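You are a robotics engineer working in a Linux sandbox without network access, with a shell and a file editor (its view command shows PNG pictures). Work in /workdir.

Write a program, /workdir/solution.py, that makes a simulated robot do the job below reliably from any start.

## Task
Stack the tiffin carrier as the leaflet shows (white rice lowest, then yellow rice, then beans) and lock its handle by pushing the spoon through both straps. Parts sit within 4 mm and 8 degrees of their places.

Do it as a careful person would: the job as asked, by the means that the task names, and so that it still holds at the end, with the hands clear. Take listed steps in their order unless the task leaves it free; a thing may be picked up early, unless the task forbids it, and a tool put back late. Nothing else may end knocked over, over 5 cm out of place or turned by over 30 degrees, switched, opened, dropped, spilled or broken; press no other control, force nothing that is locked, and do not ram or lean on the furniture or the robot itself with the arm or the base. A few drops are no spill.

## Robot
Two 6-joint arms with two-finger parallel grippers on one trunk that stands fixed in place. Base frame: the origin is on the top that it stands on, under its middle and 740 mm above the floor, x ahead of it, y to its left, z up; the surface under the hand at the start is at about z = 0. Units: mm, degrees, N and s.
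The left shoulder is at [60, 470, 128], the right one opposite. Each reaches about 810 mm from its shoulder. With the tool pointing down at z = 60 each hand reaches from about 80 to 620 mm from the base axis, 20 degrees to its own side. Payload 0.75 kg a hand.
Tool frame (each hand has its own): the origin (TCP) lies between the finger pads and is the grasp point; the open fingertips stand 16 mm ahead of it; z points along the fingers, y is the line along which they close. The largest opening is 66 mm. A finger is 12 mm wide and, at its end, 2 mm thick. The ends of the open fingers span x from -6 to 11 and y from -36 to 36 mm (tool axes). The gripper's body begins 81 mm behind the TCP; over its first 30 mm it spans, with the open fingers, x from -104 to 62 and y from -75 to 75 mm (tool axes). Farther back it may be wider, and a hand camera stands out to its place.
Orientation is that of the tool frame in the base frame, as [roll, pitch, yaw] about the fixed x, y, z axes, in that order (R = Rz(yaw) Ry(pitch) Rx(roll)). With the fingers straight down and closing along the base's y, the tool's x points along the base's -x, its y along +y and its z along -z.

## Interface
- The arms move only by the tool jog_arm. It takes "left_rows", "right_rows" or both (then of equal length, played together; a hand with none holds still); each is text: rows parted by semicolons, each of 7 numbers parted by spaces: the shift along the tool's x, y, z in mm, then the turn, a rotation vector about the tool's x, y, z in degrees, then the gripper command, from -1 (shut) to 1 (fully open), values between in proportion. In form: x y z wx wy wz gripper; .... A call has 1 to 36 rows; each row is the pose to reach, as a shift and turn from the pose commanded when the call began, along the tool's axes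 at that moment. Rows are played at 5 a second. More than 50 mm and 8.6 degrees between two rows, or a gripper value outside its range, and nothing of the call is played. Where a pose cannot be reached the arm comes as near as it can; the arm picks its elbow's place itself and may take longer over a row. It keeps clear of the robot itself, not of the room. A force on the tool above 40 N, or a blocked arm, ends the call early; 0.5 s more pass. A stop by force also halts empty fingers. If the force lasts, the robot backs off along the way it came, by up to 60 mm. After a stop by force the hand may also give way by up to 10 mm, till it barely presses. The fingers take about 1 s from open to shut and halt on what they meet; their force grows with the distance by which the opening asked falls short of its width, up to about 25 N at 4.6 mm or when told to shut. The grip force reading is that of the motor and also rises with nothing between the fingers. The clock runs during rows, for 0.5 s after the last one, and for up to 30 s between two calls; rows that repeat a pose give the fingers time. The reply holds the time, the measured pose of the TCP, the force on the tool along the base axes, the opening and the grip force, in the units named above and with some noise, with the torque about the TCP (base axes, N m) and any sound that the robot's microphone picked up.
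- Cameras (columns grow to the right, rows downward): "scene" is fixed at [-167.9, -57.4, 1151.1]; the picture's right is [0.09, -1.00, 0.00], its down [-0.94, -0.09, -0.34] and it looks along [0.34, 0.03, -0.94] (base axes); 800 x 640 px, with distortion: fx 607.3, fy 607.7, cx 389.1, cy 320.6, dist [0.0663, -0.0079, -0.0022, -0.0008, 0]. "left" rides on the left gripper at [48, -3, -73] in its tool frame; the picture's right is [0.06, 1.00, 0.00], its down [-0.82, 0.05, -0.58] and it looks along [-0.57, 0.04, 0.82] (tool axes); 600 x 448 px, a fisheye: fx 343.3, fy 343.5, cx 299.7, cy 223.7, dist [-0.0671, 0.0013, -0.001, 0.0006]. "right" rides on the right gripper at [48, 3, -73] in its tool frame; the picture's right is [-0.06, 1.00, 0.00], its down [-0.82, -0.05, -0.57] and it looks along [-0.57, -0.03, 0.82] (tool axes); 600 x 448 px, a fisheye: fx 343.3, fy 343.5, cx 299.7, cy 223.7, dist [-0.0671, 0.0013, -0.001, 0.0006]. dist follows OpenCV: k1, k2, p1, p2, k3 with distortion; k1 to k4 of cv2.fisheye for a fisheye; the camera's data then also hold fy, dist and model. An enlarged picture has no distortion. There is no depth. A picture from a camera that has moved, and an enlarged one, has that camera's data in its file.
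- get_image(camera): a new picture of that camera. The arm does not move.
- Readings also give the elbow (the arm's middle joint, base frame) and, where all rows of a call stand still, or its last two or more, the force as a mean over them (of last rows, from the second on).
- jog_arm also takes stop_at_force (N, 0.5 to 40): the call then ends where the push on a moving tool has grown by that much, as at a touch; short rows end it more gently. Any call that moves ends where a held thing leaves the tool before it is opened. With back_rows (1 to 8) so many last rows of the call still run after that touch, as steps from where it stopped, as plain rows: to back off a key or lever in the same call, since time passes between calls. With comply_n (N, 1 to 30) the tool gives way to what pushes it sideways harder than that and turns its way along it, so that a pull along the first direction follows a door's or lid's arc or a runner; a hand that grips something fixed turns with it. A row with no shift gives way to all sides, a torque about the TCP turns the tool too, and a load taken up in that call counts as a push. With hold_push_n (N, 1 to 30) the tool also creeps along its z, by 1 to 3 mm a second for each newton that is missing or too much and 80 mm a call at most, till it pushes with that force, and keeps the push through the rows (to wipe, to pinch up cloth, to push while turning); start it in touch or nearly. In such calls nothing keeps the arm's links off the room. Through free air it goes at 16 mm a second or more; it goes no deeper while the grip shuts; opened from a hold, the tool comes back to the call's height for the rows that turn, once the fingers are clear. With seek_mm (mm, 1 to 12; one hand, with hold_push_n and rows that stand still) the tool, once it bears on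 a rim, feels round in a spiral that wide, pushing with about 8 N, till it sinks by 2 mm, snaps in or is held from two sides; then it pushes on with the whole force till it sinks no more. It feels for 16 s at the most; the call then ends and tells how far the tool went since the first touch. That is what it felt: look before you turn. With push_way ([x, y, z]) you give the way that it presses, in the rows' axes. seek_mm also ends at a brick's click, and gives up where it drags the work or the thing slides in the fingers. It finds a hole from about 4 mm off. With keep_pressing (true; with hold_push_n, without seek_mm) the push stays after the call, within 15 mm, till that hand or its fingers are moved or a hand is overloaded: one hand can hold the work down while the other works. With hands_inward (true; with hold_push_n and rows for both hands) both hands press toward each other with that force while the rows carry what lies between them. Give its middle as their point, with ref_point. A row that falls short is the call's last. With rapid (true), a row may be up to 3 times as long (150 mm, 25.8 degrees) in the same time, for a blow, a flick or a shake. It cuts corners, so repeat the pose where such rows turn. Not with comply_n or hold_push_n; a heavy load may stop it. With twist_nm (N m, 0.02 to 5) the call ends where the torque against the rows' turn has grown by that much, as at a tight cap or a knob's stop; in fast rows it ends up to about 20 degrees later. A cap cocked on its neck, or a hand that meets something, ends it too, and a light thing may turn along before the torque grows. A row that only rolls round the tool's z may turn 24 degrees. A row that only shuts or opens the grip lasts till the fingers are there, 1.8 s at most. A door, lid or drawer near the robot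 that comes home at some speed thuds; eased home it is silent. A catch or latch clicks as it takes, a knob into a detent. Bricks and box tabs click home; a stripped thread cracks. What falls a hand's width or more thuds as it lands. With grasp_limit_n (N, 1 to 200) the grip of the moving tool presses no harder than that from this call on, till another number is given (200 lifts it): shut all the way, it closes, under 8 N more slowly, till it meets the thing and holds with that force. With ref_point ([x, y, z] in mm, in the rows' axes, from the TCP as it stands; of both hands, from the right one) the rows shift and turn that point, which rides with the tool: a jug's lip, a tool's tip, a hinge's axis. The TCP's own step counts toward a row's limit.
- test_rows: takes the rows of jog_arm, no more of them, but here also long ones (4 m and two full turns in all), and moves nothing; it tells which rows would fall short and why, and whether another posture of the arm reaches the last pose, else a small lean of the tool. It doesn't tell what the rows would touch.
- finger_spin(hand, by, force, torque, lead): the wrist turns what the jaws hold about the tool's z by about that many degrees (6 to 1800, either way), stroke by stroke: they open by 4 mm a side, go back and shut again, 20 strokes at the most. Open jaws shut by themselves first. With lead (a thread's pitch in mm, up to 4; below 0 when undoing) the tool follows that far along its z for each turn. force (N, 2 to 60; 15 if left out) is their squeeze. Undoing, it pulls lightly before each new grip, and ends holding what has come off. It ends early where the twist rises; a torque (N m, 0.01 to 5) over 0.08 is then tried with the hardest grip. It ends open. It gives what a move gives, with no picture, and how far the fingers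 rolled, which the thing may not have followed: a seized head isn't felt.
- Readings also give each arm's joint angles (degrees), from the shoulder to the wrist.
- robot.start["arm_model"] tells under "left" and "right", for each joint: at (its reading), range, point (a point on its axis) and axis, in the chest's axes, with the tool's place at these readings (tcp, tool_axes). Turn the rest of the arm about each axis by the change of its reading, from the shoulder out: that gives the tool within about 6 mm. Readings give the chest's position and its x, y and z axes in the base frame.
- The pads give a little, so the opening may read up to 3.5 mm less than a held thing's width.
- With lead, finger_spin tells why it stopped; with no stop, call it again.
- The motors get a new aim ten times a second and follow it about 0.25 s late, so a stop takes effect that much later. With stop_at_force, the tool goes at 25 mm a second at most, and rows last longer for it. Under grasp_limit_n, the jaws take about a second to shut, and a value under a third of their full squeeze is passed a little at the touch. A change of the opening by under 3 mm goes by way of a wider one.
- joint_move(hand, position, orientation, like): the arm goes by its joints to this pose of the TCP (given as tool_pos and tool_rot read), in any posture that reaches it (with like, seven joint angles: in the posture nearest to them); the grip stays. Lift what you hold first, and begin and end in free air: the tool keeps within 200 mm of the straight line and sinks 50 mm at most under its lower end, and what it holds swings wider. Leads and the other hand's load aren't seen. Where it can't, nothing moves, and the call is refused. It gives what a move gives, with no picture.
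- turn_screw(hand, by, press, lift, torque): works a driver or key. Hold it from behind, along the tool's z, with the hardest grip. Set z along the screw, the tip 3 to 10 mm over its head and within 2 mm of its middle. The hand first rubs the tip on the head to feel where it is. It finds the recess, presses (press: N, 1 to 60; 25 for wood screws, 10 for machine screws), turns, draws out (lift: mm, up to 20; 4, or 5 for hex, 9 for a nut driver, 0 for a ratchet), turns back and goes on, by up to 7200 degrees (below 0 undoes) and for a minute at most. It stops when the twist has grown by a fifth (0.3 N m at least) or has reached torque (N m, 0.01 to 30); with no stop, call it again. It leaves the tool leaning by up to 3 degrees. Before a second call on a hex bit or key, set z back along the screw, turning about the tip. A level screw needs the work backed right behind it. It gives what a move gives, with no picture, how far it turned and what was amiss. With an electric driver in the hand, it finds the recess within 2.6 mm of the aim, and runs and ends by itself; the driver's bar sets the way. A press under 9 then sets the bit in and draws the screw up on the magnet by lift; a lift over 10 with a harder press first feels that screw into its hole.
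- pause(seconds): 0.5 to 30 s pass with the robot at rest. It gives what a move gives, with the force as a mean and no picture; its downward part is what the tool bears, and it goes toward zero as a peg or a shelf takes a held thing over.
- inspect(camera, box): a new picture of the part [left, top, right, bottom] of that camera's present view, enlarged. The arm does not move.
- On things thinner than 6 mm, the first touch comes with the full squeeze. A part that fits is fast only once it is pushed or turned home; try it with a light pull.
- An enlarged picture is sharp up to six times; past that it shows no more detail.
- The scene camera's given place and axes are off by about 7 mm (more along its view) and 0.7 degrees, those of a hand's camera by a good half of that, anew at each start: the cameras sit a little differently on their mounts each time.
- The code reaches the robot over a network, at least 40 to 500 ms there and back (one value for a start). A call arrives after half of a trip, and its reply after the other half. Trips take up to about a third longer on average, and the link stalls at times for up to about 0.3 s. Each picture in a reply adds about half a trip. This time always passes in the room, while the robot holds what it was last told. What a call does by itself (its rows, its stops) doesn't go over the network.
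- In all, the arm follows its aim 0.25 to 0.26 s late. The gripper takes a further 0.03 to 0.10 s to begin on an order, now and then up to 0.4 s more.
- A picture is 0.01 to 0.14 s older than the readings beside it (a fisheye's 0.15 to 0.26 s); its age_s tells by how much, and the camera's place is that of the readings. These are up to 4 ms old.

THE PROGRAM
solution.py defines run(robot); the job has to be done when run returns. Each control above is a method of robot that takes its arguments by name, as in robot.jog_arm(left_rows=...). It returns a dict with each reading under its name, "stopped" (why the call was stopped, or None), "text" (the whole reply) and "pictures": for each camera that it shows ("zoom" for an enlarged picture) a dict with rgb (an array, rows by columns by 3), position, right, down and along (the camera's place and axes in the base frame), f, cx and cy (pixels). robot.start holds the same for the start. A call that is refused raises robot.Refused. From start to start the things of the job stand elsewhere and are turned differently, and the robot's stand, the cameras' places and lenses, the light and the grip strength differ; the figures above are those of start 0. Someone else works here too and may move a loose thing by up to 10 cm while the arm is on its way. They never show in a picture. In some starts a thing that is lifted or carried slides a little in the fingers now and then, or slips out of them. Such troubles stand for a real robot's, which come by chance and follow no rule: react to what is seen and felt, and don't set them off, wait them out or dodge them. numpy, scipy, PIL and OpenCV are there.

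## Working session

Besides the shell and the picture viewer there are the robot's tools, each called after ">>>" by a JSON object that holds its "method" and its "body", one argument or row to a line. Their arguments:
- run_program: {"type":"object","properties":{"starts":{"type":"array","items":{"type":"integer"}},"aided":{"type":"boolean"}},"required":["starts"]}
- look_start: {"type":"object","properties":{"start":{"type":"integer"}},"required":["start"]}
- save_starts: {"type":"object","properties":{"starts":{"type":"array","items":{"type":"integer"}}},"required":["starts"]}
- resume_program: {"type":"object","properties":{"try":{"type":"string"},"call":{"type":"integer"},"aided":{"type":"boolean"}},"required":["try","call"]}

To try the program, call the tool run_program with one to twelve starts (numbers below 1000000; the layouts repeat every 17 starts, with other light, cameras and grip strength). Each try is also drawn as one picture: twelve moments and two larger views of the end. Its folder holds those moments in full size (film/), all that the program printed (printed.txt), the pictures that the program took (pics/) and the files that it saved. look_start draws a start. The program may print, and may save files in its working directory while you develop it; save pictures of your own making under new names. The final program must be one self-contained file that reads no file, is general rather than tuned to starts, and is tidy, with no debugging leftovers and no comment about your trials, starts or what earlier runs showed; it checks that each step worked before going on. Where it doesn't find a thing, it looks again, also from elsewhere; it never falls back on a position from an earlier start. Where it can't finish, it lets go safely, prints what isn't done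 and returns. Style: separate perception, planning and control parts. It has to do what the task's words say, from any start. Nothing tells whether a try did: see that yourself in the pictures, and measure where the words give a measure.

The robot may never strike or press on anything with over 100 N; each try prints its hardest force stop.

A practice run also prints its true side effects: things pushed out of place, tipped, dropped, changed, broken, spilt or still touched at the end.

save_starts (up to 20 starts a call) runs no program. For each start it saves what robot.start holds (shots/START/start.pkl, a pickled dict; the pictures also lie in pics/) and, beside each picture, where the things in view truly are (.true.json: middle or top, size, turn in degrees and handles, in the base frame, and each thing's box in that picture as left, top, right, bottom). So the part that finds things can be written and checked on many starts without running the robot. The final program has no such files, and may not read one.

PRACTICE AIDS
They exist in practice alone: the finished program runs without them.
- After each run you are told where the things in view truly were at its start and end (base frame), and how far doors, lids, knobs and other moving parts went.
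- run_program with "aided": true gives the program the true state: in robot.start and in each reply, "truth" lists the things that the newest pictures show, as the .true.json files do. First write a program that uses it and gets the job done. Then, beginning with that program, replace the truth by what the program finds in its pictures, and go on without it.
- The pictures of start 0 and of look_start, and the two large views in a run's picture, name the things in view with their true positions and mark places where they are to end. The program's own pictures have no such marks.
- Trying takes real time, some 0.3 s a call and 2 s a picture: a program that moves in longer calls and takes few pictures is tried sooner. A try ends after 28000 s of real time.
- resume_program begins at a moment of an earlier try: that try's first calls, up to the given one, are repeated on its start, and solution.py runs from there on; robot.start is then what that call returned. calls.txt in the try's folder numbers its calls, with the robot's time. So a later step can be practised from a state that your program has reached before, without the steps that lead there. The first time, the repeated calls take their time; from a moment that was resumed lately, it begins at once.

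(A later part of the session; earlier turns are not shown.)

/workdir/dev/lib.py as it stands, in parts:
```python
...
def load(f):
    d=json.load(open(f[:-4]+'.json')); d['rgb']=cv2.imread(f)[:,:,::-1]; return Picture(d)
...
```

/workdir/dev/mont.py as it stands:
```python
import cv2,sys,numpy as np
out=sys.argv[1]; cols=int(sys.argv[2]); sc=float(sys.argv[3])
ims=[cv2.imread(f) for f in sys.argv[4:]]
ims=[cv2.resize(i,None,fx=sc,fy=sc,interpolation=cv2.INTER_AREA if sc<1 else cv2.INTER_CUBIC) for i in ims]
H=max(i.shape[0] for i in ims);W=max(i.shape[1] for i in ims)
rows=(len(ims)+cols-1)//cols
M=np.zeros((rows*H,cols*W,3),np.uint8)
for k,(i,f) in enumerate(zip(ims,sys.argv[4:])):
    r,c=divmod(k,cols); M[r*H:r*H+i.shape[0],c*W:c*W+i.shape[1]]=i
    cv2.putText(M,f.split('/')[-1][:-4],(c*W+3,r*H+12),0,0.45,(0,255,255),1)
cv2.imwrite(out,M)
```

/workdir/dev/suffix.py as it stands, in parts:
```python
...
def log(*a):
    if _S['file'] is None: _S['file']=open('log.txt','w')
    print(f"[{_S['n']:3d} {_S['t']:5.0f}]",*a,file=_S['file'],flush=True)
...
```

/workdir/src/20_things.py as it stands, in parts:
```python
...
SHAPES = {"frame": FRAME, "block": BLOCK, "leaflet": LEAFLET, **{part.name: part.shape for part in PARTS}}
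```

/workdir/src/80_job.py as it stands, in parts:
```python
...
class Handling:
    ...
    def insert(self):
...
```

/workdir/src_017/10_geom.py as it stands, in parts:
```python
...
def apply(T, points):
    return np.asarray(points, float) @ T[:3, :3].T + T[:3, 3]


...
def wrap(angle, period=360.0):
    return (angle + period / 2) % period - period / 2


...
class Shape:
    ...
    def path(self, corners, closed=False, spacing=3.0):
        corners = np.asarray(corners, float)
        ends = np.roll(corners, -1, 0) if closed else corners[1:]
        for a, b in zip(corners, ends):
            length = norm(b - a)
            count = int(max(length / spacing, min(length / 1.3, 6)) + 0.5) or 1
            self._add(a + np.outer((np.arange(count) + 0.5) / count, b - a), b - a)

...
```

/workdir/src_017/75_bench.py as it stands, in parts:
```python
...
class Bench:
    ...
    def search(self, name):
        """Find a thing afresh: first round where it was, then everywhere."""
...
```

```bash
cd /workdir && sed -n '96,345p' runs/018_start48/log.txt | grep -v "wide \|fit " | cut -c1-200
```

```text
[ 83   139]  move l 11 want[ 15.04  13.5    0.44  -0.21 -13.01   0.52] miss[-0.29  0.24  0.72 -0.19  0.    0.13] xyz[-3.  -0.5 -5.4] sag[-0.02 -0.72 -0.88 -0.12 -0.1   0.07] F[-4.  5. -6.] w2.6
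[ 84   139] == steer white rice
[ 86   139]   WATCH white rice est c[-16.8   0.4 226.4] rpy[ 1.   0.4 -4.9] z197.4 true c[ 16.9  -4.6 226. ] yaw-7 tilt1 F[290.4  74.1][270.0, 76.0]t0
[ 87   143]  move l  5 want[-2.24 -2.71  4.51  0.   -2.02 -5.98] miss[ 0.2  -0.11  0.05  0.05 -0.55 -0.02] xyz[ 2.2 -0.4  0.6] sag[ 0.28 -1.   -1.5   0.   -0.12 -0.11] F[ 5. -7.  2.] w2.6
[ 88   143]   WATCH white rice est c[ -4.8   5.9 224.8] rpy[ 0.6 -0.2  3.1] z195.8 true c[  3.9  -4.1 223. ] yaw-3 tilt1 F[288.4  79.7][270.0, 76.0]t0
[ 89   144]  move l  3 want[ 0.   -1.25  2.    0.16 -0.67  2.53] miss[-0.04  0.31 -0.64 -0.2   0.5   0.04] xyz[-0.4 -1.1  1.1] sag[ 0.01 -0.94 -1.47 -0.07  0.49 -0.06] F[ 4. -8. -0.] w2.6
[ 90   144]   WATCH white rice est c[ -0.1   1.5 224.4] rpy[ 0.9 -0.   0.3] z195.4 true c[ -1.   0. 223.] yaw-6 tilt1 F[287.9  79.9][270.0, 76.0]t0
[ 91   148]  move l 12 want[  0.47  -1.32  10.84  -0.56 -10.2    0.7 ] miss[-0.23 -0.13  0.13  0.11 -0.03 -0.57] xyz[-1.4 -0.2  0.2] sag[ 0.02 -1.27 -0.8   0.11  0.01 -0.1 ] F[ 2. -7. -0.] w2.6
[ 91   148] == steer white rice
[ 93   148]   WATCH white rice est c[  3.8  -2.5 177.9] rpy[-0.2 -0.9 -0. ] z148.9 true c[ -1.   1. 176.] yaw-6 tilt0 F[288.6  78.9][270.0, 76.0]t0
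[ 94   150]  move l  3 want[ 0.    1.35 -1.93  0.36  1.26 -0.35] miss[ 0.1  -0.4   0.22  0.02  0.35  0.5 ] xyz[-0.8  2.6  1.7] sag[ 0.08 -1.21 -0.8  -0.07  0.05  0.33] F[-4.  5. -6.] w2.6
[ 95   150]   WATCH white rice est c[ -2.1  -2.  177.5] rpy[ 0.5 -0.4  0.6] z148.5 true c[  2.1   1.9 178. ] yaw-6 tilt1 F[287.8  79.7][270.0, 76.0]t0
[ 96   152]  move l  2 want[ 0.    0.    0.   -0.61 -0.17  0.54] miss[ 0.02  0.23 -0.16 -0.13  0.04  0.02] xyz[ 0.2 -0.8 -0.8] sag[-0.04 -0.83 -1.   -0.1  -0.29 -0.17] F[-3.  5. -4.] w2.6
[ 97   152]   WATCH white rice est c[ -0.4   1.3 177.7] rpy[ 0.   0.3 -0.1] z148.7 true c[ -0.  -1. 177.] yaw-6 tilt1 F[287.9  79.9][270.0, 76.0]t0
[ 98   155]  move l  6 want[-0.07 -0.27  3.78  0.2  -3.68 -0.19] miss[-0.45 -0.39 -0.24 -0.07 -0.28 -0.17] xyz[-2.1 -3.1  4.1] sag[-0.07 -1.07 -0.83  0.02 -0.32 -0.18] F[ 2. -5.  3.] w2.7
[100   155]   WATCH white rice est c[ -0.4   4.6 165.2] rpy[-2.  -8.1 -0.2] z136.6 true c[  0.  -5. 165.] yaw-5 tilt8 F[288.1  79.7][271.0, 77.0]t0
[101   158]  move l  9 want[ 3.26  4.4  -8.68 -5.2  10.92  2.53] miss[-0.33 -0.19  0.42  0.25 -0.4  -0.22] xyz[-1.4 -0.5 -0.9] sag[-0.07 -1.07 -0.83  0.02 -0.32 -0.18] F[-5.  7. -6.] w2.8
[101   158] == steer white rice
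[103   158]   WATCH white rice est c[ -1.4   0.4 173.8] rpy[ 1.9 -0.6  1.2] z144.8 true c[  2.   0. 176.] yaw-4 tilt2 F[286.9  80. ][270.0, 77.0]t0
[104   160]  move l  2 want[ 0.   -0.52  0.    0.    0.    1.12] miss[ 0.1   0.34 -0.27 -0.24  0.   -0.39] xyz[ 0.8 -1.2 -1. ] sag[ 0.18 -1.06 -0.97 -0.36  0.03  0.03] F[ 2. -4. -3.] w2.8
[105   160]   WATCH white rice est c[ -1.8   1.9 178.8] rpy[ 1.  -0.9  0.6] z149.8 true c[  2.  -1. 179.] yaw-5 tilt2 F[286.8  80.1][270.0, 77.0]t0
[106   162]  move l  2 want[0.   0.   0.   0.   0.57 0.3 ] miss[ 0.   -0.12  0.    0.04 -0.21  0.  ] xyz[ 0.5 -0.3  0.8] sag[ 0.08 -1.4  -0.69 -0.13  0.03  0.42] F[ 1. -4. -3.] w2.8
[107   162]   WATCH white rice est c[ -1.    0.8 180.3] rpy[ 1.2 -0.9  0.3] z151.4 true c[  1.   0. 180.] yaw-5 tilt2 F[286.7  80.2][270.0, 77.0]t0
[108   165]  move l  8 want[ 0.78 -0.43  4.79 -1.34 -4.59  1.63] miss[ 0.1  -1.16 -0.16 -0.08 -0.05  0.27] xyz[-0.   0.8  9.1] sag[ 0.07 -1.29 -0.69 -0.17  0.24  0.42] F[ 4. -6.  6.] w2.8
[110   165]   WATCH white rice est c[ -0.1   0.3 173.9] rpy[-3.9 -0.5 -0.8] z145.0 true c[  1.   0. 173.] yaw-6 tilt4 F[286.5  80. ][270.0, 77.0]t0
[111   168]  move l  5 want[-1.19  2.49 -4.9   1.92  5.5  -2.59] miss[ 0.32 -0.58  0.72 -0.23  0.08  0.62] xyz[-0.8  3.7  0.6] sag[ 0.07 -1.29 -0.69 -0.17  0.24  0.42] F[-3.  6. -6.] w2.2
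[111   168] == steer white rice
[113   168]   WATCH white rice est c[  0.3  -4.5 175.8] rpy[2.7 1.1 0. ] z146.8 true c[  0.   5. 175.] yaw-5 tilt3 F[286.2  80.2][270.0, 77.0]t0
[114   170]  move l  3 want[ 0.   -1.23  1.57 -0.65 -2.66  0.  ] miss[-0.25  0.81 -0.86  0.22  0.34 -0.4 ] xyz[ 0.9 -2.9 -1.5] sag[-0.29 -0.73 -1.37  0.02  0.17 -0.21] F[ 5. -6. -0.] w2.2
[115   170]   WATCH white rice est c[ -1.    3.  176.9] rpy[1.  0.3 0.4] z147.9 true c[  1.  -2. 176.] yaw-5 tilt1 F[286.2  80.2][270.0, 77.0]t0
[116   172]  move l  3 want[ 0.   -1.01  1.22  0.34 -0.73  0.35] miss[-0.06 -0.48  0.64  0.17 -0.3   0.04] xyz[-1.   1.6  0.1] sag[-0.05 -1.56 -0.48 -0.2  -0.17  0.2 ] F[ 4. -6. -1.] w2.2
[117   172]   WATCH white rice est c[  0.2  -1.5 177.9] rpy[ 0.7 -0.5  0. ] z148.9 true c[  0.   3. 176.] yaw-5 tilt1 F[286.1  80.3][270.0, 77.0]t0
[118   175]  move l  7 want[ 0.38  0.17  3.37 -0.82 -3.77  0.79] miss[ 0.28 -0.21 -0.66 -0.07  0.21  0.05] xyz[ 2.3 -0.2  4.9] sag[-0.   -1.09 -1.09 -0.38  0.14  0.16] F[ 0. -2.  1.] w2.1
[120   175]   WATCH white rice est c[  4.4   0.3 166.9] rpy[-1.4  6.4  2. ] z138.1 true c[ -1.1   2.  166. ] yaw-4 tilt7 F[289.   78.4][271.0, 75.0]t1
[121   178]  move l  7 want[-2.6  -1.68 -0.19  5.82 -1.12 -0.72] miss[ 0.1   0.33 -0.29 -0.41  0.19  0.12] xyz[-0.1 -1.1 -0.8] sag[-0.   -1.09 -1.09 -0.38  0.14  0.16] F[ 2. -2. -5.] w2.1
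[121   178] == steer white rice
[123   178]   WATCH white rice est c[ -0.9  -1.7 174.6] rpy[-0.1  0.7  1. ] z145.6 true c[  1.9   1.1 175. ] yaw-5 tilt1 F[287.9  77.6][272.0, 75.0]t0
[124   180]  move l  2 want[ 0.    0.   -0.56 -0.26  0.25  1.19] miss[-0.05 -0.07 -0.06 -0.06  0.34  0.11] xyz[-1.   0.6  0.8] sag[-0.11 -1.5  -0.66 -0.   -0.1   0.08] F[ 0. -0. -6.] w2.1
[125   180]   WATCH white rice est c[  0.4  -0.8 178.9] rpy[-0.4  0.9 -0.5] z149.9 true c[  0.   0. 179.] yaw-6 tilt1 F[287.9  77.8][272.0, 75.0]t0
[126   183]  move l  7 want[-0.6   0.    3.57  0.94 -3.86 -1.11] miss[ 0.13 -1.34 -0.03  0.07 -0.37  0.47] xyz[0.8 0.9 9.8] sag[-0.07 -1.45 -0.59  0.05 -0.43 -0.02] F[ 2. -1.  7.] w2.1
[128   183]   WATCH white rice est c[ -0.4   0.4 173.1] rpy[-3.5 -0.7 -0.6] z144.1 true c[  1.1  -1.9 173. ] yaw-6 tilt3 F[287.9  77.4][272.0, 75.0]t0
[129   185]  move l  4 want[-1.05  2.37 -4.77  1.74  5.63 -1.55] miss[ 0.02 -0.45  0.46 -0.09 -0.37  0.22] xyz[-0.7  0.7  0.8] sag[-0.07 -1.45 -0.59  0.05 -0.43 -0.02] F[-3.  6. -6.] w2.0
[129   185] == steer white rice
[131   185]   WATCH white rice est c[ -0.9   0.9 173.4] rpy[2.5 0.3 0.2] z144.5 true c[  0.9   1.1 177. ] yaw-6 tilt2 F[287.9  80.9][272.0, 75.0]t0
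[132   188]  move l  3 want[ 0.   -1.49  1.38  0.   -1.37  0.  ] miss[-0.04  0.35 -0.25 -0.01 -0.16 -0.14] xyz[ 0.8 -1.8 -1.2] sag[-0.13 -1.04 -0.98  0.04 -0.1  -0.34] F[ 5. -6. -1.] w2.1
[133   188]   WATCH white rice est c[ -2.4   0.8 180.4] rpy[ 0.8 -1.1 -0.5] z151.4 true c[  2.    0.1 180. ] yaw-6 tilt1 F[287.6  79.7][272.0, 75.0]t0
[134   189]  move l  2 want[ 0.    0.    0.5  -0.44  0.   -0.46] miss[-0.03 -0.12 -0.07  0.25 -0.04  0.12] xyz[0.7 0.2 1.3] sag[-0.11 -1.42 -0.71  0.03  0.06 -0.19] F[ 4. -7. -1.] w2.1
[135   189]   WATCH white rice est c[ -1.2  -0.1 179.3] rpy[ 1.  -0.7 -0.3] z150.3 true c[ -0.1   1.  178. ] yaw-5 tilt1 F[287.6  79.7][272.0, 75.0]t0
[136   192]  move l  7 want[ 0.5  -0.25  4.18 -1.13 -4.26  0.11] miss[ 0.11 -0.74 -0.46 -0.15  0.35 -0.23] xyz[-0.   0.4  7.7] sag[-0.08 -1.3  -0.63 -0.23  0.1  -0.31] F[ 3. -4.  4.] w2.1
[138   192]   WATCH white rice est c[  3.9  -2.1 171.3] rpy[-2.2  3.1  0.4] z142.4 true c[ -1.1   1.9 169. ] yaw-4 tilt4 F[289.8  77.6][272.0, 73.0]t0
[139   195]  move l  4 want[-1.88  0.68 -2.36  3.87  1.63 -1.39] miss[ 0.07 -0.34  0.5  -0.44  0.27 -0.19] xyz[-2.6  2.3 -0.4] sag[-0.08 -1.3  -0.63 -0.23  0.1  -0.31] F[-2.  6. -5.] w2.0
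[139   195] == steer white rice
[141   195]   WATCH white rice est c[  2.6  -2.2 174.1] rpy[0.7 0.7 1.8] z145.1 true c[ -0.2   3.  174. ] yaw-4 tilt2 F[290.   78.4][272.0, 73.0]t0
[142   197]  move l  2 want[ 0.    0.   -0.6   0.44 -0.41  1.52] miss[-0.12  0.13 -0.14  0.27 -0.05 -0.04] xyz[ 0.5 -0.7 -0.1] sag[-0.16 -0.96 -1.12  0.12 -0.17 -0.1 ] F[-3.  7. -5.] w2.0
[143   197]   WATCH white rice est c[ -2.6  -0.2 176.7] rpy[ 0.5 -0.3  0. ] z147.7 true c[  3.    0.2 177. ] yaw-6 tilt2 F[289.2  78.5][272.0, 73.0]t0
[144   199]  move l  2 want[ 0.    0.    0.   -0.56  0.32  0.  ] miss[-0.03  0.09 -0.1   0.   -0.06  0.03] xyz[ 0.2 -0.7 -0.1] sag[-0.05 -1.1  -0.96 -0.16 -0.12 -0.06] F[-2.  5. -4.] w2.1
[145   199]   WATCH white rice est c[ -0.6   0.9 176.9] rpy[ 0.4  0.3 -0.2] z147.9 true c[  1.1  -0.9 177. ] yaw-6 tilt2 F[289.3  78.5][272.0, 73.0]t0
[146   201]  move l  6 want[ 0.05 -0.48  3.99 -0.01 -4.01 -0.48] miss[-0.12 -0.67 -0.43 -0.51 -0.28  0.02] xyz[-1.2 -3.   7.1] sag[-0.03 -1.2  -0.85 -0.17 -0.06 -0.09] F[ 3. -8.  3.] w2.0
[148   201]   WATCH white rice est c[ -1.1   3.9 170. ] rpy[-1.7 -4.3  0.1] z141.1 true c[  1.3  -4.9 169. ] yaw-6 tilt4 F[289.6  77.7][272.0, 74.0]t0
[148   201] == TROUBLE the white rice does not go over the straps
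[148   201] == recover white rice
[148   201] == withdraw white rice
[149   204]  move l  7 want[-0.03 -0.02 -5.88 -0.04  5.89  0.46] miss[-0.08 -0.09  0.5  -0.29 -0.19 -0.18] xyz[-1.9  0.1 -2.2] sag[-0.03 -1.2  -0.85 -0.17 -0.06 -0.09] F[-2.  4. -6.] w2.0
[150   206]  move l  7 want[ 0.05  0.73 -7.3   0.3   6.33  0.65] miss[-0.03 -0.13 -0.06  0.04  0.29  0.04] xyz[-0.7  0.9  1.2] sag[ 0.01 -1.15 -1.29  0.07  0.15  0.09] F[-4.  7. -7.] w2.0
[150   206] == set_down white rice
[151   210]  move l 10 want[-15.    -8.95  -5.49   0.25  14.4    1.24] miss[-0.03  0.04 -0.44 -0.03  0.4  -0.18] xyz[-0.5  0.5  1.8] sag[-0.   -1.07 -1.17 -0.02 -0.13  0.05] F[ 0. -1. -6.] w2.0
[152   215]  move l 22 want[ -8.21  45.72 -21.79  -2.95 -18.37 -46.1 ] miss[-0.14 -0.36  1.28 -0.4  -0.98  0.49] xyz[-2.8  0.5 -3.3] sag[-0.06 -1.2  -0.6  -0.1  -0.52  0.23] F[-1. 12. -4.] w2.0
[154   218]  move l  5 want[ 0.07 -0.77  5.59  0.62 -6.05 -0.96] miss[-0.1   0.58 -0.65 -0.02  0.41 -0.1 ] xyz[-0.9 -0.7 -2.2] sag[-0.07 -1.08 -1.46  0.09  0.35 -0.28] F[  1. -10.  -2.] w2.0
[155   219]  move l  5 want[ 0.1  -0.11  2.47  0.03 -2.71  0.01] miss[-0.1  -0.22 -0.07  0.13  0.48 -0.28] xyz[-0.7  1.   2.5] sag[-0.09 -1.54 -0.54  0.15  0.19 -0.2 ] F[ -0. -10.   1.] w2.0
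[155   219] == release white rice 75.0
[156   221]  jaws left 22 -> 22.1
[157   225]  move l 16 want[ -0.31  -1.   -12.52  -0.02  13.52   0.23] miss[-0.13 -0.16 -0.43  0.06  0.65 -0.11] xyz[-1.2  0.8  3.8] sag[-0.09 -1.54 -0.54  0.15  0.19 -0.2 ] F[-1. 10. -3.] w22.1
[158   225] == plan white rice left cost 0.6 tilt 0 at [ 0.  51.1 46. ] last True [289.5  77.7   2.3]
[158   225] == pick white rice
[158   225] == park  right
[159   235]  move r 15 want[-23.53 -26.48  26.04  -9.23   4.32  36.03] miss[ 0.2  -0.41  0.19  0.34  0.34  0.19] xyz[-3.7  1.1  1.8] sag[-0.17 -1.36 -0.37  0.05  0.23  0.15] F[6. 2. 3.] w65.9
[160   239]  move r 15 want[-23.31 -25.6   25.39  -9.4    3.9   35.2 ] miss[-0.23 -0.46 -0.17  0.35  0.09 -0.03] xyz[-1.4  0.2  2.7] sag[-0.24 -0.85 -0.27  0.1  -0.12  0.04] F[4. 0. 4.] w65.9
[161   244]  move l 23 want[ 0.67  0.38 -0.66 -1.13  0.54 94.89] miss[-0.08 -0.12  0.15 -0.    0.01 -0.41] xyz[-0.8  0.4  0.4] sag[ 0.11 -1.58  0.22  0.04 -0.47 -0.21] F[-1.  9. -2.] w22.1
[162   250]  move l 23 want[ 0.75  0.51 -0.81 -1.13  0.53 95.29] miss[-0.06 -0.11  0.33  0.09 -0.24 -0.21] xyz[-0.3  0.1 -0.6] sag[ 0.12 -1.47  0.16  0.01 -0.49  0.19] F[ 0. -2.  1.] w22.1
[164   252]  move l  6 want[-0.1  -0.35  9.55 -0.14 -9.3   0.14] miss[ 0.01  0.11 -0.65  0.15  0.26  0.1 ] xyz[ 0.9 -1.3  2.3] sag[ 0.06 -1.31 -0.2   0.14 -0.19  0.32] F[ 0. -1.  2.] w22.1
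[165   252] == close_on white rice
[166   254]  move l  4 want[-0.09  0.56  4.87 -0.03 -5.15 -0.19] miss[-0.08 -0.32  0.61  0.19 -0.16  0.01] xyz[-0.3  1.6 -0.1] sag[-0.05 -1.51  0.64  0.13 -0.55  0.11] F[ 1. -1.  2.] w22.1
[168   256]  jaws left 0 -> 3.1
[168   256] == withdraw white rice
[169   258]  move l  9 want[ 0.   -1.06 -6.3  -0.    7.36  0.01] miss[-0.03  0.22  2.14  0.   -0.86 -0.08] xyz[ -1.1   5.  -13.2] sag[-0.05 -1.51  0.64  0.13 -0.55  0.11] F[ 0. -1. -7.] w2.9
[170   258] == insert white rice
[170   258] == line_up white rice
[170   258] == post_watcher white rice
[171   264]  move r 24 want[ 53.37  34.15 -21.55  13.52 -26.93 -44.12] miss[ 0.24  0.55  0.76  0.1  -0.56  0.24] xyz[-1.6  1.6 -8.6] sag[ 0.17 -0.15 -0.31  0.03 -0.36  0.05] F[-5. -7. -3.] w65.9
[173   264] == TROUBLE the left arm finds no free way
[173   264] == park  right
[174   282]  move r 24 want[-52.97 -34.23  20.75 -13.5   27.7   44.39] miss[ 0.11 -0.61 -0.42  0.26  0.45  0.18] xyz[-2.6  1.3  4.6] sag[-0.02 -0.7  -1.04 -0.06  0.33 -0.09] F[4. 1. 3.] w65.9
[175   288]  move l  5 want[  0.     0.74 -10.93   0.    10.19   0.01] miss[-0.07 -0.66  1.65 -0.02 -0.84  0.02] xyz[-1.   1.8 -2.3] sag[ 0.15 -1.24 -1.08  0.08  0.19  0.24] F[-1. 12. -6.] w2.9
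[176   291]  move l 10 want[15.07  0.66 -1.65  0.02  0.84 -0.02] miss[ 0.12  1.58 -1.79  0.15  0.82 -0.03] xyz[ 2.5 -1.7 -5.8] sag[ 0.22 -0.57 -2.71  0.08  1.05  0.21] F[  3. -11.   0.] w2.9
[177   294]  move l 13 want[ -0.12 -27.64  17.59  -0.15   9.45   0.04] miss[-0.11 -0.31 -0.62  0.05  0.71  0.21] xyz[-1.5  1.8  5.4] sag[ 0.1  -2.14 -0.91 -0.1   0.25  0.23] F[  4. -10.   2.] w2.9
[178   298]  move l 14 want[10.81 -4.9  13.63 -0.35 -9.12 47.91] miss[ 0.13 -0.73  0.99 -0.12 -0.79 -0.06] xyz[-0.4  1.5  0.2] sag[ 0.2  -1.81 -0.26 -0.17 -0.43  0.02] F[ 5. -8.  1.] w2.9
[178   298] == post_watcher white rice
[179   303]  move r 22 want[ 58.36  29.03 -14.24   8.64 -32.38 -27.08] miss[ 0.2   0.83  0.13  0.02 -0.02 -0.07] xyz[-0.9  1.8 -7.4] sag[ 0.16 -0.03 -0.8  -0.03  0.01 -0.01] F[-3. -5. -3.] w65.9
[180   303] == steer white rice
[182   303]   WATCH white rice est c[ -6.7  -1.5 232.3] rpy[ 0.1  0.2 -0. ] z203.3 true c[  6.9   1.6 232. ] yaw-4 tilt0 F[286.4  78.4][272.0, 74.0]t0
[183   306]  move l  4 want[-0.81 -0.78  2.82  0.   -1.84 -0.62] miss[-0.19  0.1  -0.09  0.27  0.12  0.03] xyz[-0.4 -0.3 -0.2] sag[-0.07 -1.03 -1.13  0.13  0.22  0.  ] F[ 6. -7.  1.] w2.9
```

```bash
cd /workdir && sed -n '72,135p' runs/018_start48/log.txt | cut -c1-200; grep "== found\|== offsets" runs/018_start48/log.txt; ls runs/018_start48 | head -50 | tr '\n' ' '
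```

```text
[ 66    93] == pick white rice
[ 66    93] == park  right
[ 67   104]  move r 21 want[-86.2  -12.9   14.14   0.13  -1.41   1.05] miss[ 0.02 -0.35 -0.59  0.15 -0.14  0.07] xyz[0.6 0.6 4.4] sag[ 0.16 -0.44 -0.72 -0.2   0.06  0.17] F[4. 1. 4.] w65.9
[ 68   109]  move l 19 want[ -64.97   39.92  -41.68    0.51    2.31 -100.8 ] miss[ 0.29  0.6   0.59  0.24 -0.23  0.59] xyz[ 3.3  0.  -7.5] sag[ 0.11 -0.09 -0.4   0.05 -0.3   0.32] F[-3.  7. -4.] w21.8
[ 69   112]  move l 11 want[-15.29  26.73 -16.85  -0.24 -10.85  -0.59] miss[-0.24  0.12  0.03 -0.41 -0.24 -0.6 ] xyz[-3.6 -1.3 -1.3] sag[-0.14 -0.73 -0.97 -0.24 -0.04 -0.44] F[-0. 12. -3.] w21.8
[ 70   112]    fit l white rice  q0.77 n229 d[-1.3  0.3 -0.1 -0.4 -0.4  0.6] sd[7.7 5.8 6.6 1.2 0.9 1.1]
[ 71   115]  move l  6 want[-0.19 -1.11 10.9   0.75 -9.83 -0.46] miss[ 0.14  0.43  0.09  0.04 -0.45  0.11] xyz[ 1.6 -0.7 -4.6] sag[ 0.08 -0.99 -0.69  0.15 -0.05  0.09] F[  1. -12.   2.] w21.8
[ 72   115]    fit l white rice  q0.67 n229 d[ 0.5  1.1 -0.7 -0.  -0.1  0.2] sd[3.1 2.6 3.5 0.6 0.5 0.6]
[ 72   115] == close_on white rice
[ 73   116]  move l  4 want[-0.21  0.08  4.5   0.11 -4.6  -0.45] miss[ 0.13 -0.23  0.19  0.11 -0.49 -0.03] xyz[ 1.8 -0.9  1.3] sag[-0.09 -1.54 -0.54  0.15  0.19 -0.2 ] F[ 0. -1.  2.] w21.8
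[ 74   116]    fit l white rice  q0.69 n245 d[ 0.4  0.  -0.  -0.1  0.   0.2] sd[2.2 2.  2.5 0.5 0.4 0.5]
[ 75   118]  jaws left 0 -> 2.6
[ 75   118] == withdraw white rice
[ 76   121]  move l  9 want[ 0.   -0.87 -6.64 -0.    7.51  0.05] miss[-0.03  0.27  0.97  0.01  0.   -0.15] xyz[-0.8  3.5 -7.6] sag[-0.09 -1.54 -0.54  0.15  0.19 -0.2 ] F[ 0. -1. -6.] w2.6
[ 77   121]    fit l white rice  q0.68 n228 d[-1.3  0.8 -0.9  0.7  0.1 -1.2] sd[1.6 1.2 1.7 1.5 1.6 1.5]
[ 77   121] == insert white rice
[ 77   121] == line_up white rice
[ 77   121] == post_watcher white rice
[ 78   126]  move r 15 want[ 22.94  26.22 -25.09   9.49  -3.72 -34.78] miss[ 0.18  0.93 -0.15  0.14  0.35  0.09] xyz[ 1.   2.2 -5.4] sag[ 0.29 -0.11 -0.48  0.    0.15 -0.03] F[-6. -3. -5.] w65.9
[ 79   129]  move r 15 want[ 23.21  25.8  -25.44   9.54  -4.14 -35.55] miss[ 0.   -0.12  0.25 -0.19 -0.11 -0.08] xyz[ 0.2 -0.6 -0.4] sag[ 0.13 -1.08 -0.33 -0.05 -0.22 -0.14] F[-7. -8. -3.] w65.9
[ 80   129]    fit r frame       q0.64 n655 d[18.3 -4.8 -3.6  0.6 -1.5  1.2] sd[9.4 7.2 6.8 1.  1.  1.1]
[ 80   129]    wide r frame       q0.64 n655 d[18.3 -4.8 -3.7  0.6 -1.5  1.2]
[ 81   129]    fit l white rice  q0.71 n228 d[-0.2  0.1 -0.2  0.1  0.2 -0.1] sd[0.7 0.5 0.5 0.5 0.7 0.3]
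[ 82   136]  move l 22 want[ 10.42 -43.83  19.19  -0.53  22.95  41.22] miss[-0.04 -0.95 -0.12  0.21  0.15 -0.52] xyz[-1.   4.   6.1] sag[-0.02 -1.65 -1.08  0.09  0.03 -0.18] F[ 1. -6.  2.] w2.6
[ 83   139]  move l 11 want[ 15.04  13.5    0.44  -0.21 -13.01   0.52] miss[-0.29  0.24  0.72 -0.19  0.    0.13] xyz[-3.  -0.5 -5.4] sag[-0.02 -0.72 -0.88 -0.12 -0.1   0.07] F[-4.  5. -6.] w2.6
[ 84   139]    fit r frame       q0.63 n574 d[-0.1 -0.1 -0.4  0.1  0.   0.1] sd[1.4 1.2 1.5 0.3 0.3 0.3]
[ 84   139]    wide r frame       q0.63 n574 d[-0.  -0.1 -0.5  0.1  0.   0.1]
[ 84   139] == steer white rice
[ 85   139]    fit r frame       q0.67 n176 d[ 0.1 -0.1 -0.2  0.1  0.   0. ] sd[0.4 0.5 0.5 0.2 0.2 0.2]
[ 85   139]    wide r frame       q0.68 n175 d[ 0.5 -0.6 -0.3 -0.  -0.1  0.2]
[ 85   139]    fit r white rice  q0.35 n333 d[13.   3.3 -1.7  0.6  0.4  1.7] sd[5.2 4.4 4.8 1.  1.  1.1]
[ 85   139]    wide r white rice  q0.57 n316 d[21.2 -4.7  1.2  0.7 -0.4  1.6]
[ 86   139]    fit l white rice  q0.68 n233 d[-6.  -0.6  0.5 -0.7 -0.9 -1.4] sd[2.9 1.2 2.7 0.7 0.7 1.3]
[ 86   139]    fit l frame       q0.51 n151 d[-2.2  6.3  0.1  1.   0.4  0.4] sd[1.8 2.  0.8 0.4 0.4 0.9]
[ 86   139]    wide l frame       q0.71 n152 d[-2.3  6.6  0.2  0.1  0.5  5.4]
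[ 86   139]   WATCH white rice est c[-16.8   0.4 226.4] rpy[ 1.   0.4 -4.9] z197.4 true c[ 16.9  -4.6 226. ] yaw-7 tilt1 F[290.4  74.1][270.0, 76.0]t0
[ 87   143]  move l  5 want[-2.24 -2.71  4.51  0.   -2.02 -5.98] miss[ 0.2  -0.11  0.05  0.05 -0.55 -0.02] xyz[ 2.2 -0.4  0.6] sag[ 0.28 -1.   -1.5   0.   -0.12 -0.11] F[ 5. -7.  2.] w2.6
[ 88   143]    fit r frame       q0.46 n188 d[-0.4 -3.3  0.9 -0.4 -0.  -3.7] sd[1.9 2.  1.6 0.5 0.4 1.4]
[ 88   143]    wide r frame       q0.68 n189 d[ 1.2 -5.5 -1.   0.4 -0.2 -4.4]
[ 88   143]    fit r white rice  q0.54 n328 d[ 1.2  1.2  0.5  0.  -0.   0.1] sd[2.4 2.  2.6 0.5 0.6 0.9]
[ 88   143]    wide r white rice  q0.54 n328 d[1.2 1.2 0.5 0.  0.  0.1]
[ 88   143]   WATCH white rice est c[ -4.8   5.9 224.8] rpy[ 0.6 -0.2  3.1] z195.8 true c[  3.9  -4.1 223. ] yaw-3 tilt1 F[288.4  79.7][270.0, 76.0]t0
[ 89   144]  move l  3 want[ 0.   -1.25  2.    0.16 -0.67  2.53] miss[-0.04  0.31 -0.64 -0.2   0.5   0.04] xyz[-0.4 -1.1  1.1] sag[ 0.01 -0.94 -1.47 -0.07  0.49 -0.06] F[ 4. -8. -0.] w2.6
[ 90   144]    fit r frame       q0.70 n179 d[ 0.3 -0.3 -0.4  0.  -0.   0.1] sd[2.2 2.5 2.6 0.6 0.5 0.5]
[ 90   144]    fit r white rice  q0.54 n326 d[ 0.9  0.6  0.1  0.   0.  -0.2] sd[1.4 1.3 2.  0.4 0.5 0.9]
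[ 90   144]    wide r white rice  q0.55 n327 d[ 0.9  0.6  0.1  0.1  0.  -0.6]
[ 90   144]   WATCH white rice est c[ -0.1   1.5 224.4] rpy[ 0.9 -0.   0.3] z195.4 true c[ -1.   0. 223.] yaw-6 tilt1 F[287.9  79.9][270.0, 76.0]t0
[ 91   148]  move l 12 want[  0.47  -1.32  10.84  -0.56 -10.2    0.7 ] miss[-0.23 -0.13  0.13  0.11 -0.03 -0.57] xyz[-1.4 -0.2  0.2] sag[ 0.02 -1.27 -0.8   0.11  0.01 -0.1 ] F[ 2. -7. -0.] w2.6
[ 91   148] == steer white rice
[ 92   148]    fit r frame       q0.70 n187 d[ 0.5 -0.  -0.3  0.  -0.   0.1] sd[2.  2.2 2.2 0.5 0.4 0.4]
[ 92   148]    fit r white rice  q0.58 n340 d[ 1.1  0.2  0.  -0.   0.1 -0.1] sd[2.8 2.4 2.9 0.5 0.6 0.8]
[ 92   148]    wide r white rice  q0.58 n341 d[ 1.1  0.2  0.  -0.   0.1 -0.4]
[ 93   148]    fit l white rice  q0.71 n231 d[ 0.1 -0.2 -0.3 -0.3 -0.3  0.1] sd[0.6 0.5 0.6 0.3 0.5 0.3]
[ 93   148]    fit l frame       q0.66 n110 d[-1.1  1.5  0.1  0.3  0.1 -0.1] sd[1.5 1.7 1.  0.5 0.4 0.7]
[ 93   148]    wide l frame       q0.83 n 82 d[-1.2  1.5  0.1 -0.2 -0.9  0.2]
[ 93   148]   WATCH white rice est c[  3.8  -2.5 177.9] rpy[-0.2 -0.9 -0. ] z148.9 true c[ -1.   1. 176.] yaw-6 tilt0 F[288.6  78.9][270.0, 76.0]t0
[ 94   150]  move l  3 want[ 0.    1.35 -1.93  0.36  1.26 -0.35] miss[ 0.1  -0.4   0.22  0.02  0.35  0.5 ] xyz[-0.8  2.6  1.7] sag[ 0.08 -1.21 -0.8  -0.07  0.05  0.33] F[-4.  5. -6.] w2.6
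[ 95   150]    fit r frame       q0.64 n193 d[ 1.7 -1.3  1.2 -0.1  0.6 -0.4] sd[1.9 1.9 2.  0.8 0.4 2.4]
[ 95   150]    wide r frame       q0.67 n191 d[ 1.8 -1.7  0.2  0.2  0.8 -0.1]
[ 95   150]    fit r white rice  q0.56 n340 d[ 2.2 -0.9 -1.7 -0.2 -0.1 -0.1] sd[1.6 1.5 2.2 0.4 0.5 0.6]
[ 95   150]    wide r white rice  q0.57 n340 d[ 2.3 -1.  -1.7 -0.2 -0.1 -0.2]
[ 95   150]   WATCH white rice est c[ -2.1  -2.  177.5] rpy[ 0.5 -0.4  0.6] z148.5 true c[  2.1   1.9 178. ] yaw-6 tilt1 F[287.8  79.7][270.0, 76.0]t0
[ 96   152]  move l  2 want[ 0.    0.    0.   -0.61 -0.17  0.54] miss[ 0.02  0.23 -0.16 -0.13  0.04  0.02] xyz[ 0.2 -0.8 -0.8] sag[-0.04 -0.83 -1.   -0.1  -0.29 -0.17] F[-3.  5. -4.] w2.6
[ 97   152]    fit r frame       q0.68 n183 d[ 0.1 -0.4 -0.4  0.1  0.2  0.2] sd[1.7 1.8 2.2 0.5 0.3 0.5]
[ 39    57] == found {'frame': [295.0, 76.8, -0.0, 176.8], 'yellow rice': [223.9, 396.0, 0.0, 25.6], 'beans': [135.0, 233.3, 0.0, 106.8], 'handle': [442.6, 136.3, -0.0, 5.1], 'white rice': [175.2, -120.0, -0.0, 15.6], 'lid': [322.5, -335.7, -0.0, 0.0], 'spoon': [189.9, -324.3, 26.0, -72.6], 'block': [195.0, -326.5, -0.0, -72.5], 'leaflet': [565.0, -230.0, 0.0, -88.0]}
[ 39    57] == offsets {'left': array([ 2.1, -0.4,  0.4, -1.9,  0.6, -4.7]), 'right': array([-0.4,  1.3, -0.8,  0.6,  0.6, -1.9])}
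[ 66    93] == found {'frame': [295.3, 74.0, -0.0, 177.0], 'yellow rice': [225.5, 393.4, 0.0, 25.3], 'beans': [131.6, 231.5, 0.1, 105.6], 'handle': [437.2, 128.1, -0.1, 3.9], 'white rice': [159.7, -122.4, -0.0, 14.1], 'lid': [321.6, -338.1, -0.0, 0.0], 'spoon': [189.1, -326.7, 26.0, -72.6], 'block': [195.0, -326.5, -0.0, -72.5], 'leaflet': [585.0, -225.0, 0.0, -92.0]}
[ 66    93] == offsets {'left': array([ 1.3, -0.2,  0.2, -1.8,  0.7, -4.3]), 'right': array([-0.7,  1.1, -0.6,  0.1,  0.7, -2.2])}
calls.txt film film.png log.pkl log.txt ov_003.jpg ov_004.jpg ov_008.jpg ov_009.jpg ov_012.jpg ov_013.jpg ov_016.jpg ov_019.jpg ov_020.jpg ov_023.jpg ov_027.jpg ov_028.jpg ov_031.jpg ov_034.jpg ov_037.jpg ov_047.jpg ov_050.jpg ov_053.jpg ov_063.jpg ov_066.jpg ov_070.jpg ov_072.jpg ov_074.jpg ov_077.jpg ov_080.jpg ov_081.jpg ov_084.jpg ov_085.jpg ov_086.jpg ov_088.jpg ov_090.jpg ov_092.jpg ov_093.jpg ov_095.jpg ov_097.jpg ov_099.jpg ov_100.jpg ov_102.jpg ov_103.jpg ov_105.jpg ov_107.jpg ov_109.jpg ov_110.jpg ov_112.jpg ov_113.jpg 
```

```bash
cd /workdir && R=runs/018_start48; python3 dev/mont.py /tmp/m.png 3 0.8 $R/ov_070.jpg $R/ov_077.jpg $R/ov_086.jpg $R/ov_092.jpg $R/ov_093.jpg $R/ov_097.jpg
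```

```text
(no output)
```

View /tmp/m.png

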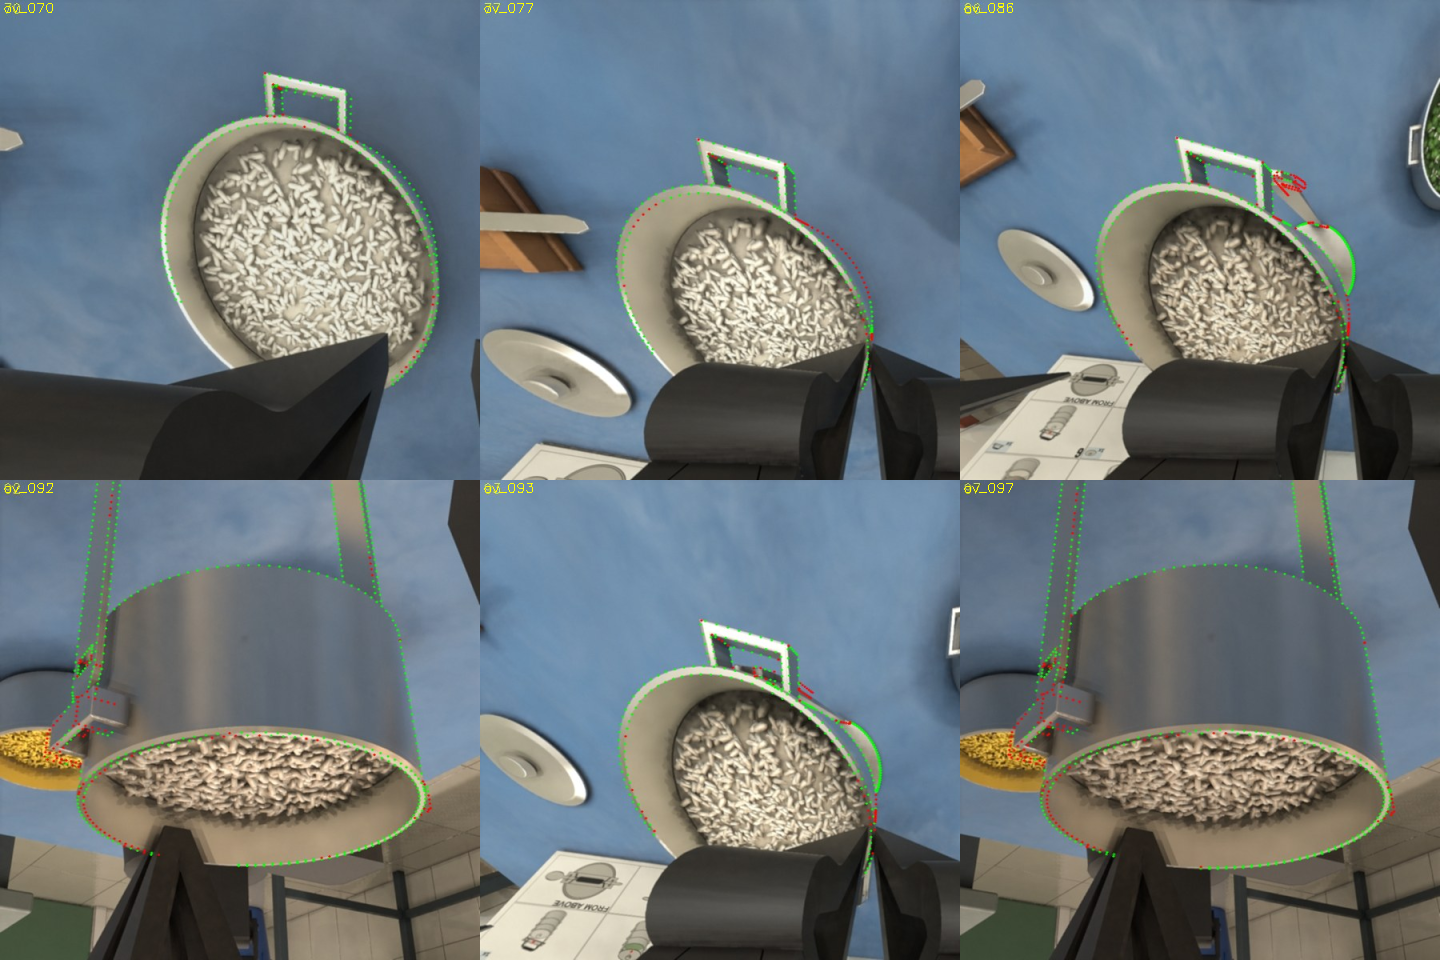

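```bash
cd /workdir && cat > /tmp/yaw.py <<'EOF'
import sys,glob,re
import numpy as np
for d in sorted(glob.glob('runs/01[678]_*')):
    out={}
    for l in open(d+'/log.txt'):
        m=re.search(r'WATCH (white rice|yellow rice|beans|handle) est c\[(.*?)\] rpy\[(.*?)\] z([\d.]+) true c\[(.*?)\] yaw(-?\d+)',l)
        if m:
            z=float(m[4]); entry={'white rice':143.9,'yellow rice':151.9,'beans':159.9,'handle':185}[m[1]]
            if entry+1<z<entry+9:
                out.setdefault(m[1],[]).append(float(m[3].split()[2])-float(m[6]))
    print(d[5:],' '.join(f"{k[:1]}:{np.median(v):5.1f}({len(v):2d})" for k,v in out.items()))
EOF
python3 /tmp/yaw.py; cat dev/lib.py | head -30
```

```text
016_start1 w: -0.7( 2) y: -0.1( 1) b:  0.7( 1) h: -0.2( 2)
016_start11 w: -0.1( 3) y: -1.0( 2) b: -0.5( 1) h:  0.3( 1)
016_start12 w: -0.3( 1) y: -0.4( 1) b:  0.7( 1) h:  0.0( 2)
016_start13 w:  0.1( 2) y:  0.5( 2) b: -0.4( 1) h:  1.1( 3)
016_start14 w:  0.2( 1) y: -0.1( 1) b:  0.4( 1) h: -1.1( 3)
016_start2 w:  0.6( 2) y:  0.0( 1) b:  0.7( 3) h: -0.1( 3)
016_start3 w: -0.3( 3) y:  0.8( 3) b:  0.1( 3) h:  0.2( 3)
016_start4 w: -0.2( 2) y:  0.2( 2) b:  0.1( 4) h: -0.1( 4)
016_start6 w:  0.0( 3) y:  0.5( 2) b: -0.1( 2) h:  0.3( 4)
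016_start7 w: -0.1( 1) y:  0.1( 3) b:  0.5( 1) h:  0.2( 3)
016_start8 w:  0.0( 1) y:  0.2( 2) b: -0.1( 1)
016_start9 w:  0.1( 3) y: -0.1( 2) b:  0.0( 3) h: -0.2( 4)
017_start15 w: -0.1( 2) y: -0.1( 1) b: -0.4( 1) h: -0.1( 2)
017_start16 w:  0.3( 2) y:  0.3( 1) b: -0.3( 1) h:  0.0( 3)
017_start17 w: -0.1( 1) y: -0.1( 2) b:  0.2( 1) h:  0.1( 4)
017_start20 w:  0.3( 3) y: -0.7( 1) b: -0.5( 2) h:  0.1( 3)
017_start22 w: -0.1( 3) y: -0.7( 1) b:  0.1( 1) h:  0.4( 2)
017_start25 w:  0.2( 2) y:  0.3( 1) b: -0.1( 1) h: -0.1( 3)
017_start26 w: -0.6( 1) y: -0.4( 2) b:  0.1( 3) h:  0.4( 2)
017_start27 w: -0.3( 1) y:  0.5( 1) b: -0.1( 1) h:  0.1( 2)
017_start28 w:  0.6( 1) y:  0.2( 2) b: -0.6( 1) h: -1.1( 3)
017_start30 w: -0.0( 2) y:  0.4( 1) b: -2.6( 1) h:  0.1( 3)
017_start31 w: -0.2( 1) y: -0.4( 1) b: -0.3( 2) h: -0.1( 2)
017_start48 w:  6.4( 6) y:  0.6( 2) b: -0.1( 3) h: -0.1( 4)
018_start16 w:  0.8( 2) y:  0.3( 3) b:  0.1( 2) h: -0.2( 3)
018_start31 w:  0.3( 1) y: -0.2( 2) b:  0.2( 2) h:  0.0( 2)
018_start38 w: -0.8( 3) y: -0.1( 2) b: -0.2( 2) h: -0.5( 2)
018_start39 w:  0.0( 2) y: -0.2( 1) b:  0.1( 1) h: -0.1( 1)
018_start42 w: -0.2( 2) y:  0.5( 1) b:  0.0( 1) h:  0.1( 1)
018_start43 w: -0.9( 2) y:  0.0( 1) b:  0.1( 2) h: -0.1( 3)
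018_start44 w: -0.4( 2) y: -0.1( 1) b: -0.1( 1) h:  0.1( 1)
018_start46 w:  0.2( 2) y: -0.1( 2) b: -0.2( 4) h: -0.1( 2)
018_start47 w:  0.0( 1) y:  0.2( 2) b:  0.2( 3) h:  0.2( 2)
018_start48 w:  5.5(18) y:  2.0( 1) b:  0.2( 4) h: -0.1( 6)
018_start51 w: -0.3( 1) y:  0.2( 3) b:  3.2( 2) h:  0.3( 1)
018_start52 w:  0.0( 2) y: -0.1( 3) b:  0.1( 2) h:  0.1( 4)
import glob, json, pickle, os, sys
_src=''.join(open(f).read() for f in sorted(glob.glob('/workdir/src/*.py')))
exec(compile(_src,'solution_all','exec'),globals())
def load(f):
    d=json.load(open(f[:-4]+'.json')); d['rgb']=cv2.imread(f)[:,:,::-1]; return Picture(d)
def overlay(pic,fits,scale=1):
    im=cv2.resize(pic.rgb[:,:,::-1],None,fx=scale,fy=scale,interpolation=cv2.INTER_CUBIC).copy()
    for shape,T,bl in fits:
        s=EdgeSearch(pic,shape,T,bl,np.eye(6)*1e-4)
        if not s.count: continue
        for p,w in zip(s.pixels,s.support(np.zeros(6))):
            c=tuple(int(v) for v in ((p+0.5)*scale-0.5)*16)
            cv2.circle(im,c,18,(0,255,0) if w>0.35 else (0,0,255),-1,cv2.LINE_AA,4)
    return im
def mont(ims,cols,out,sc=1):
    ims=[cv2.resize(i,None,fx=sc,fy=sc,interpolation=cv2.INTER_AREA) for i in ims] if sc!=1 else ims
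    H=max(i.shape[0] for i in ims);W=max(i.shape[1] for i in ims)
    M=np.zeros(((len(ims)+cols-1)//cols*H,cols*W,3),np.uint8)
    for k,i in enumerate(ims):
        r,c=divmod(k,cols); M[r*H:r*H+i.shape[0],c*W:c*W+i.shape[1]]=i
    cv2.imwrite(out,M)
np.set_printoptions(precision=2,suppress=True,linewidth=180)
```

```bash
cd /workdir && cat > /tmp/err48.py <<'EOF'
import sys,pickle
sys.path.insert(0,'dev')
from lib import *
np.set_printoptions(precision=1,suppress=True,linewidth=200)
fits,moves=pickle.load(open(sys.argv[1]+'/log.pkl','rb'))
for f in fits:
    if f['n']>int(sys.argv[2]): break
    n=f['name']
    if n not in f['truth'] or n in('lid','spoon') or f['q']<0.6 or f['count']<140: continue
    o=f['truth'][n]
    est=f['cam']@f['T']
    c=(SHAPES[n].low+SHAPES[n].high)/2*[0,0,1]
    e=Rotation.from_matrix(est[:3,:3]).as_euler('xyz',degrees=True)
    h=f['hand']
    print(f['n'],h[0],f"{n:11s} n{f['count']} pos err",apply(est,c)-o['centre'],'yaw err %.1f'%wrap(e[2]-o['yaw'],180),'rp',e[:2],'q',f['read'][h].round(),'corr',f['joints'][h]-f['read'][h])
EOF
python3 /tmp/err48.py runs/018_start48 100
```

```text
16 l handle      n416 pos err [-11.4 -13.3  -0. ] yaw err -3.1 rp [ 0. -0.] q [-50. -13.  -0.   1. 117.   0.] corr [ 0.1  0.1  0.  -1.   0.8 -0. ]
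23 l beans       n284 pos err [-5.6 -4.5 -0.8] yaw err -0.8 rp [-0.2  0. ] q [-100.  -13.    0.    1.  116.    2.] corr [ 0.  -0.1  0.1 -1.5  0.8 -1.9]
37 r frame       n579 pos err [1.4 2.6 3.4] yaw err -1.5 rp [-0.9 -0.3] q [ 75. -12.  -1.  -0. 117.   5.] corr [-0.1 -0.1  0.6  0.1  0.4 -5. ]
47 l handle      n388 pos err [10.7 10.2  1.5] yaw err 3.3 rp [-0.4 -0.1] q [-39.  -8.  -8.   2. 105.   4.] corr [ 2.2 -0.4  0.4 -1.9  0.6 -4.6]
53 l white rice  n431 pos err [21.4  4.5 -0.3] yaw err 3.8 rp [0.  0.1] q [-90.  -8.  -7.   2. 105.   4.] corr [ 2.3 -0.3  0.4 -1.7  0.8 -4.4]
63 r frame       n653 pos err [16.6  4.4  1.9] yaw err -4.5 rp [-0.7 -0.8] q [ 62. -10.  -6.  -0. 105.   2.] corr [-0.3  1.4 -0.8  0.6  0.5 -1.8]
70 l white rice  n229 pos err [ 6.1 -1.2 -0.1] yaw err 2.7 rp [-0.4 -0.4] q [-83.  45. -52.   1.  96. -98.] corr [ 1.3 -0.2  0.2 -1.8  0.6 -4.3]
72 l white rice  n229 pos err [ 7.4  0.8 -0.8] yaw err 2.3 rp [-0.1 -0.1] q [-83.  44. -41.   2.  86. -98.] corr [ 1.7 -0.2  0.3 -2.2  0.7 -3.4]
74 l white rice  n245 pos err [ 7.7  0.3 -0.1] yaw err 2.3 rp [-0.1  0. ] q [-83.  44. -36.   2.  81. -98.] corr [ 1.7 -0.2  0.1 -2.3  0.7 -3.2]
77 l white rice  n228 pos err [ 7.4 -0.4 -0.6] yaw err 2.0 rp [ 2.  -0.1] q [-83.  44. -42.   3.  89. -98.] corr [ 1.7 -0.2  0.1 -2.3  0.8 -3.2]
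80 r frame       n655 pos err [ 9.4  5.3 -3.2] yaw err -3.7 rp [ 0.4 -1.4] q [ 47.  29. -43.  19.  96. -68.] corr [-0.7  1.3 -0.7  0.1  0.7 -2.3]
81 l white rice  n228 pos err [11.1  0.4  0.4] yaw err 2.3 rp [1.6 0. ] q [-83.  43. -42.   3.  89. -98.] corr [ 2.1 -0.3  0.2 -2.2  0.8 -3.3]
84 r frame       n574 pos err [26.2 -0.   0.1] yaw err -4.4 rp [-0.  0.] q [ 47.  29. -43.  19.  96. -68.] corr [-2.   0.9 -1.  -0.4  0.4 -3.3]
85 r frame       n176 pos err [26.2  0.1  0.3] yaw err -4.4 rp [-0.1  0.1] q [ 47.  29. -43.  19.  96. -68.] corr [-2.1  0.8 -1.  -0.4  0.4 -3.3]
86 l white rice  n233 pos err [15.8 -0.3  1.4] yaw err 2.5 rp [ 0.7 -0.7] q [-58.  12. -22.   2.  99. -57.] corr [ 2.5  0.2 -0.5 -1.7 -0.5 -3.7]
90 r frame       n179 pos err [17.7  4.3 -0.1] yaw err -3.5 rp [0.2 0.3] q [ 47.  30. -44.  19.  96. -68.] corr [-1.   0.7 -0.9 -0.6  0.4 -3. ]
92 r frame       n187 pos err [17.   4.2 -0.1] yaw err -3.3 rp [0.2 0.3] q [ 47.  29. -43.  19.  96. -68.] corr [-1.   0.6 -0.9 -0.6  0.4 -3. ]
93 l white rice  n231 pos err [17.9  3.8  1.5] yaw err 2.9 rp [-0.3 -0.6] q [-59.   7.  -6.   2.  86. -60.] corr [ 3.1  0.3 -0.6 -1.8  0.3 -2.8]
95 r frame       n193 pos err [16.9  3.9  1.4] yaw err -3.6 rp [-0.2  0.1] q [ 47.  30. -43.  19.  96. -68.] corr [-0.9  0.7 -0.9 -0.6  0.4 -3. ]
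97 r frame       n183 pos err [17.6  3.8  0.1] yaw err -3.6 rp [-0.2  0.1] q [ 47.  30. -43.  19.  96. -68.] corr [-0.9  0.7 -0.9 -0.7  0.3 -3. ]
99 r frame       n194 pos err [18.1  3.9 -1.3] yaw err -2.7 rp [0.1 0.2] q [ 47.  30. -43.  19.  96. -68.] corr [-0.9  0.7 -0.9 -0.8  0.3 -3. ]
100 l white rice  n182 pos err [17.7  2.8  0.7] yaw err 2.3 rp [-2.  -8.3] q [-60.   8.  -4.   2.  84. -59.] corr [ 3.   0.4 -0.7 -1.7  0.3 -2.7]
```

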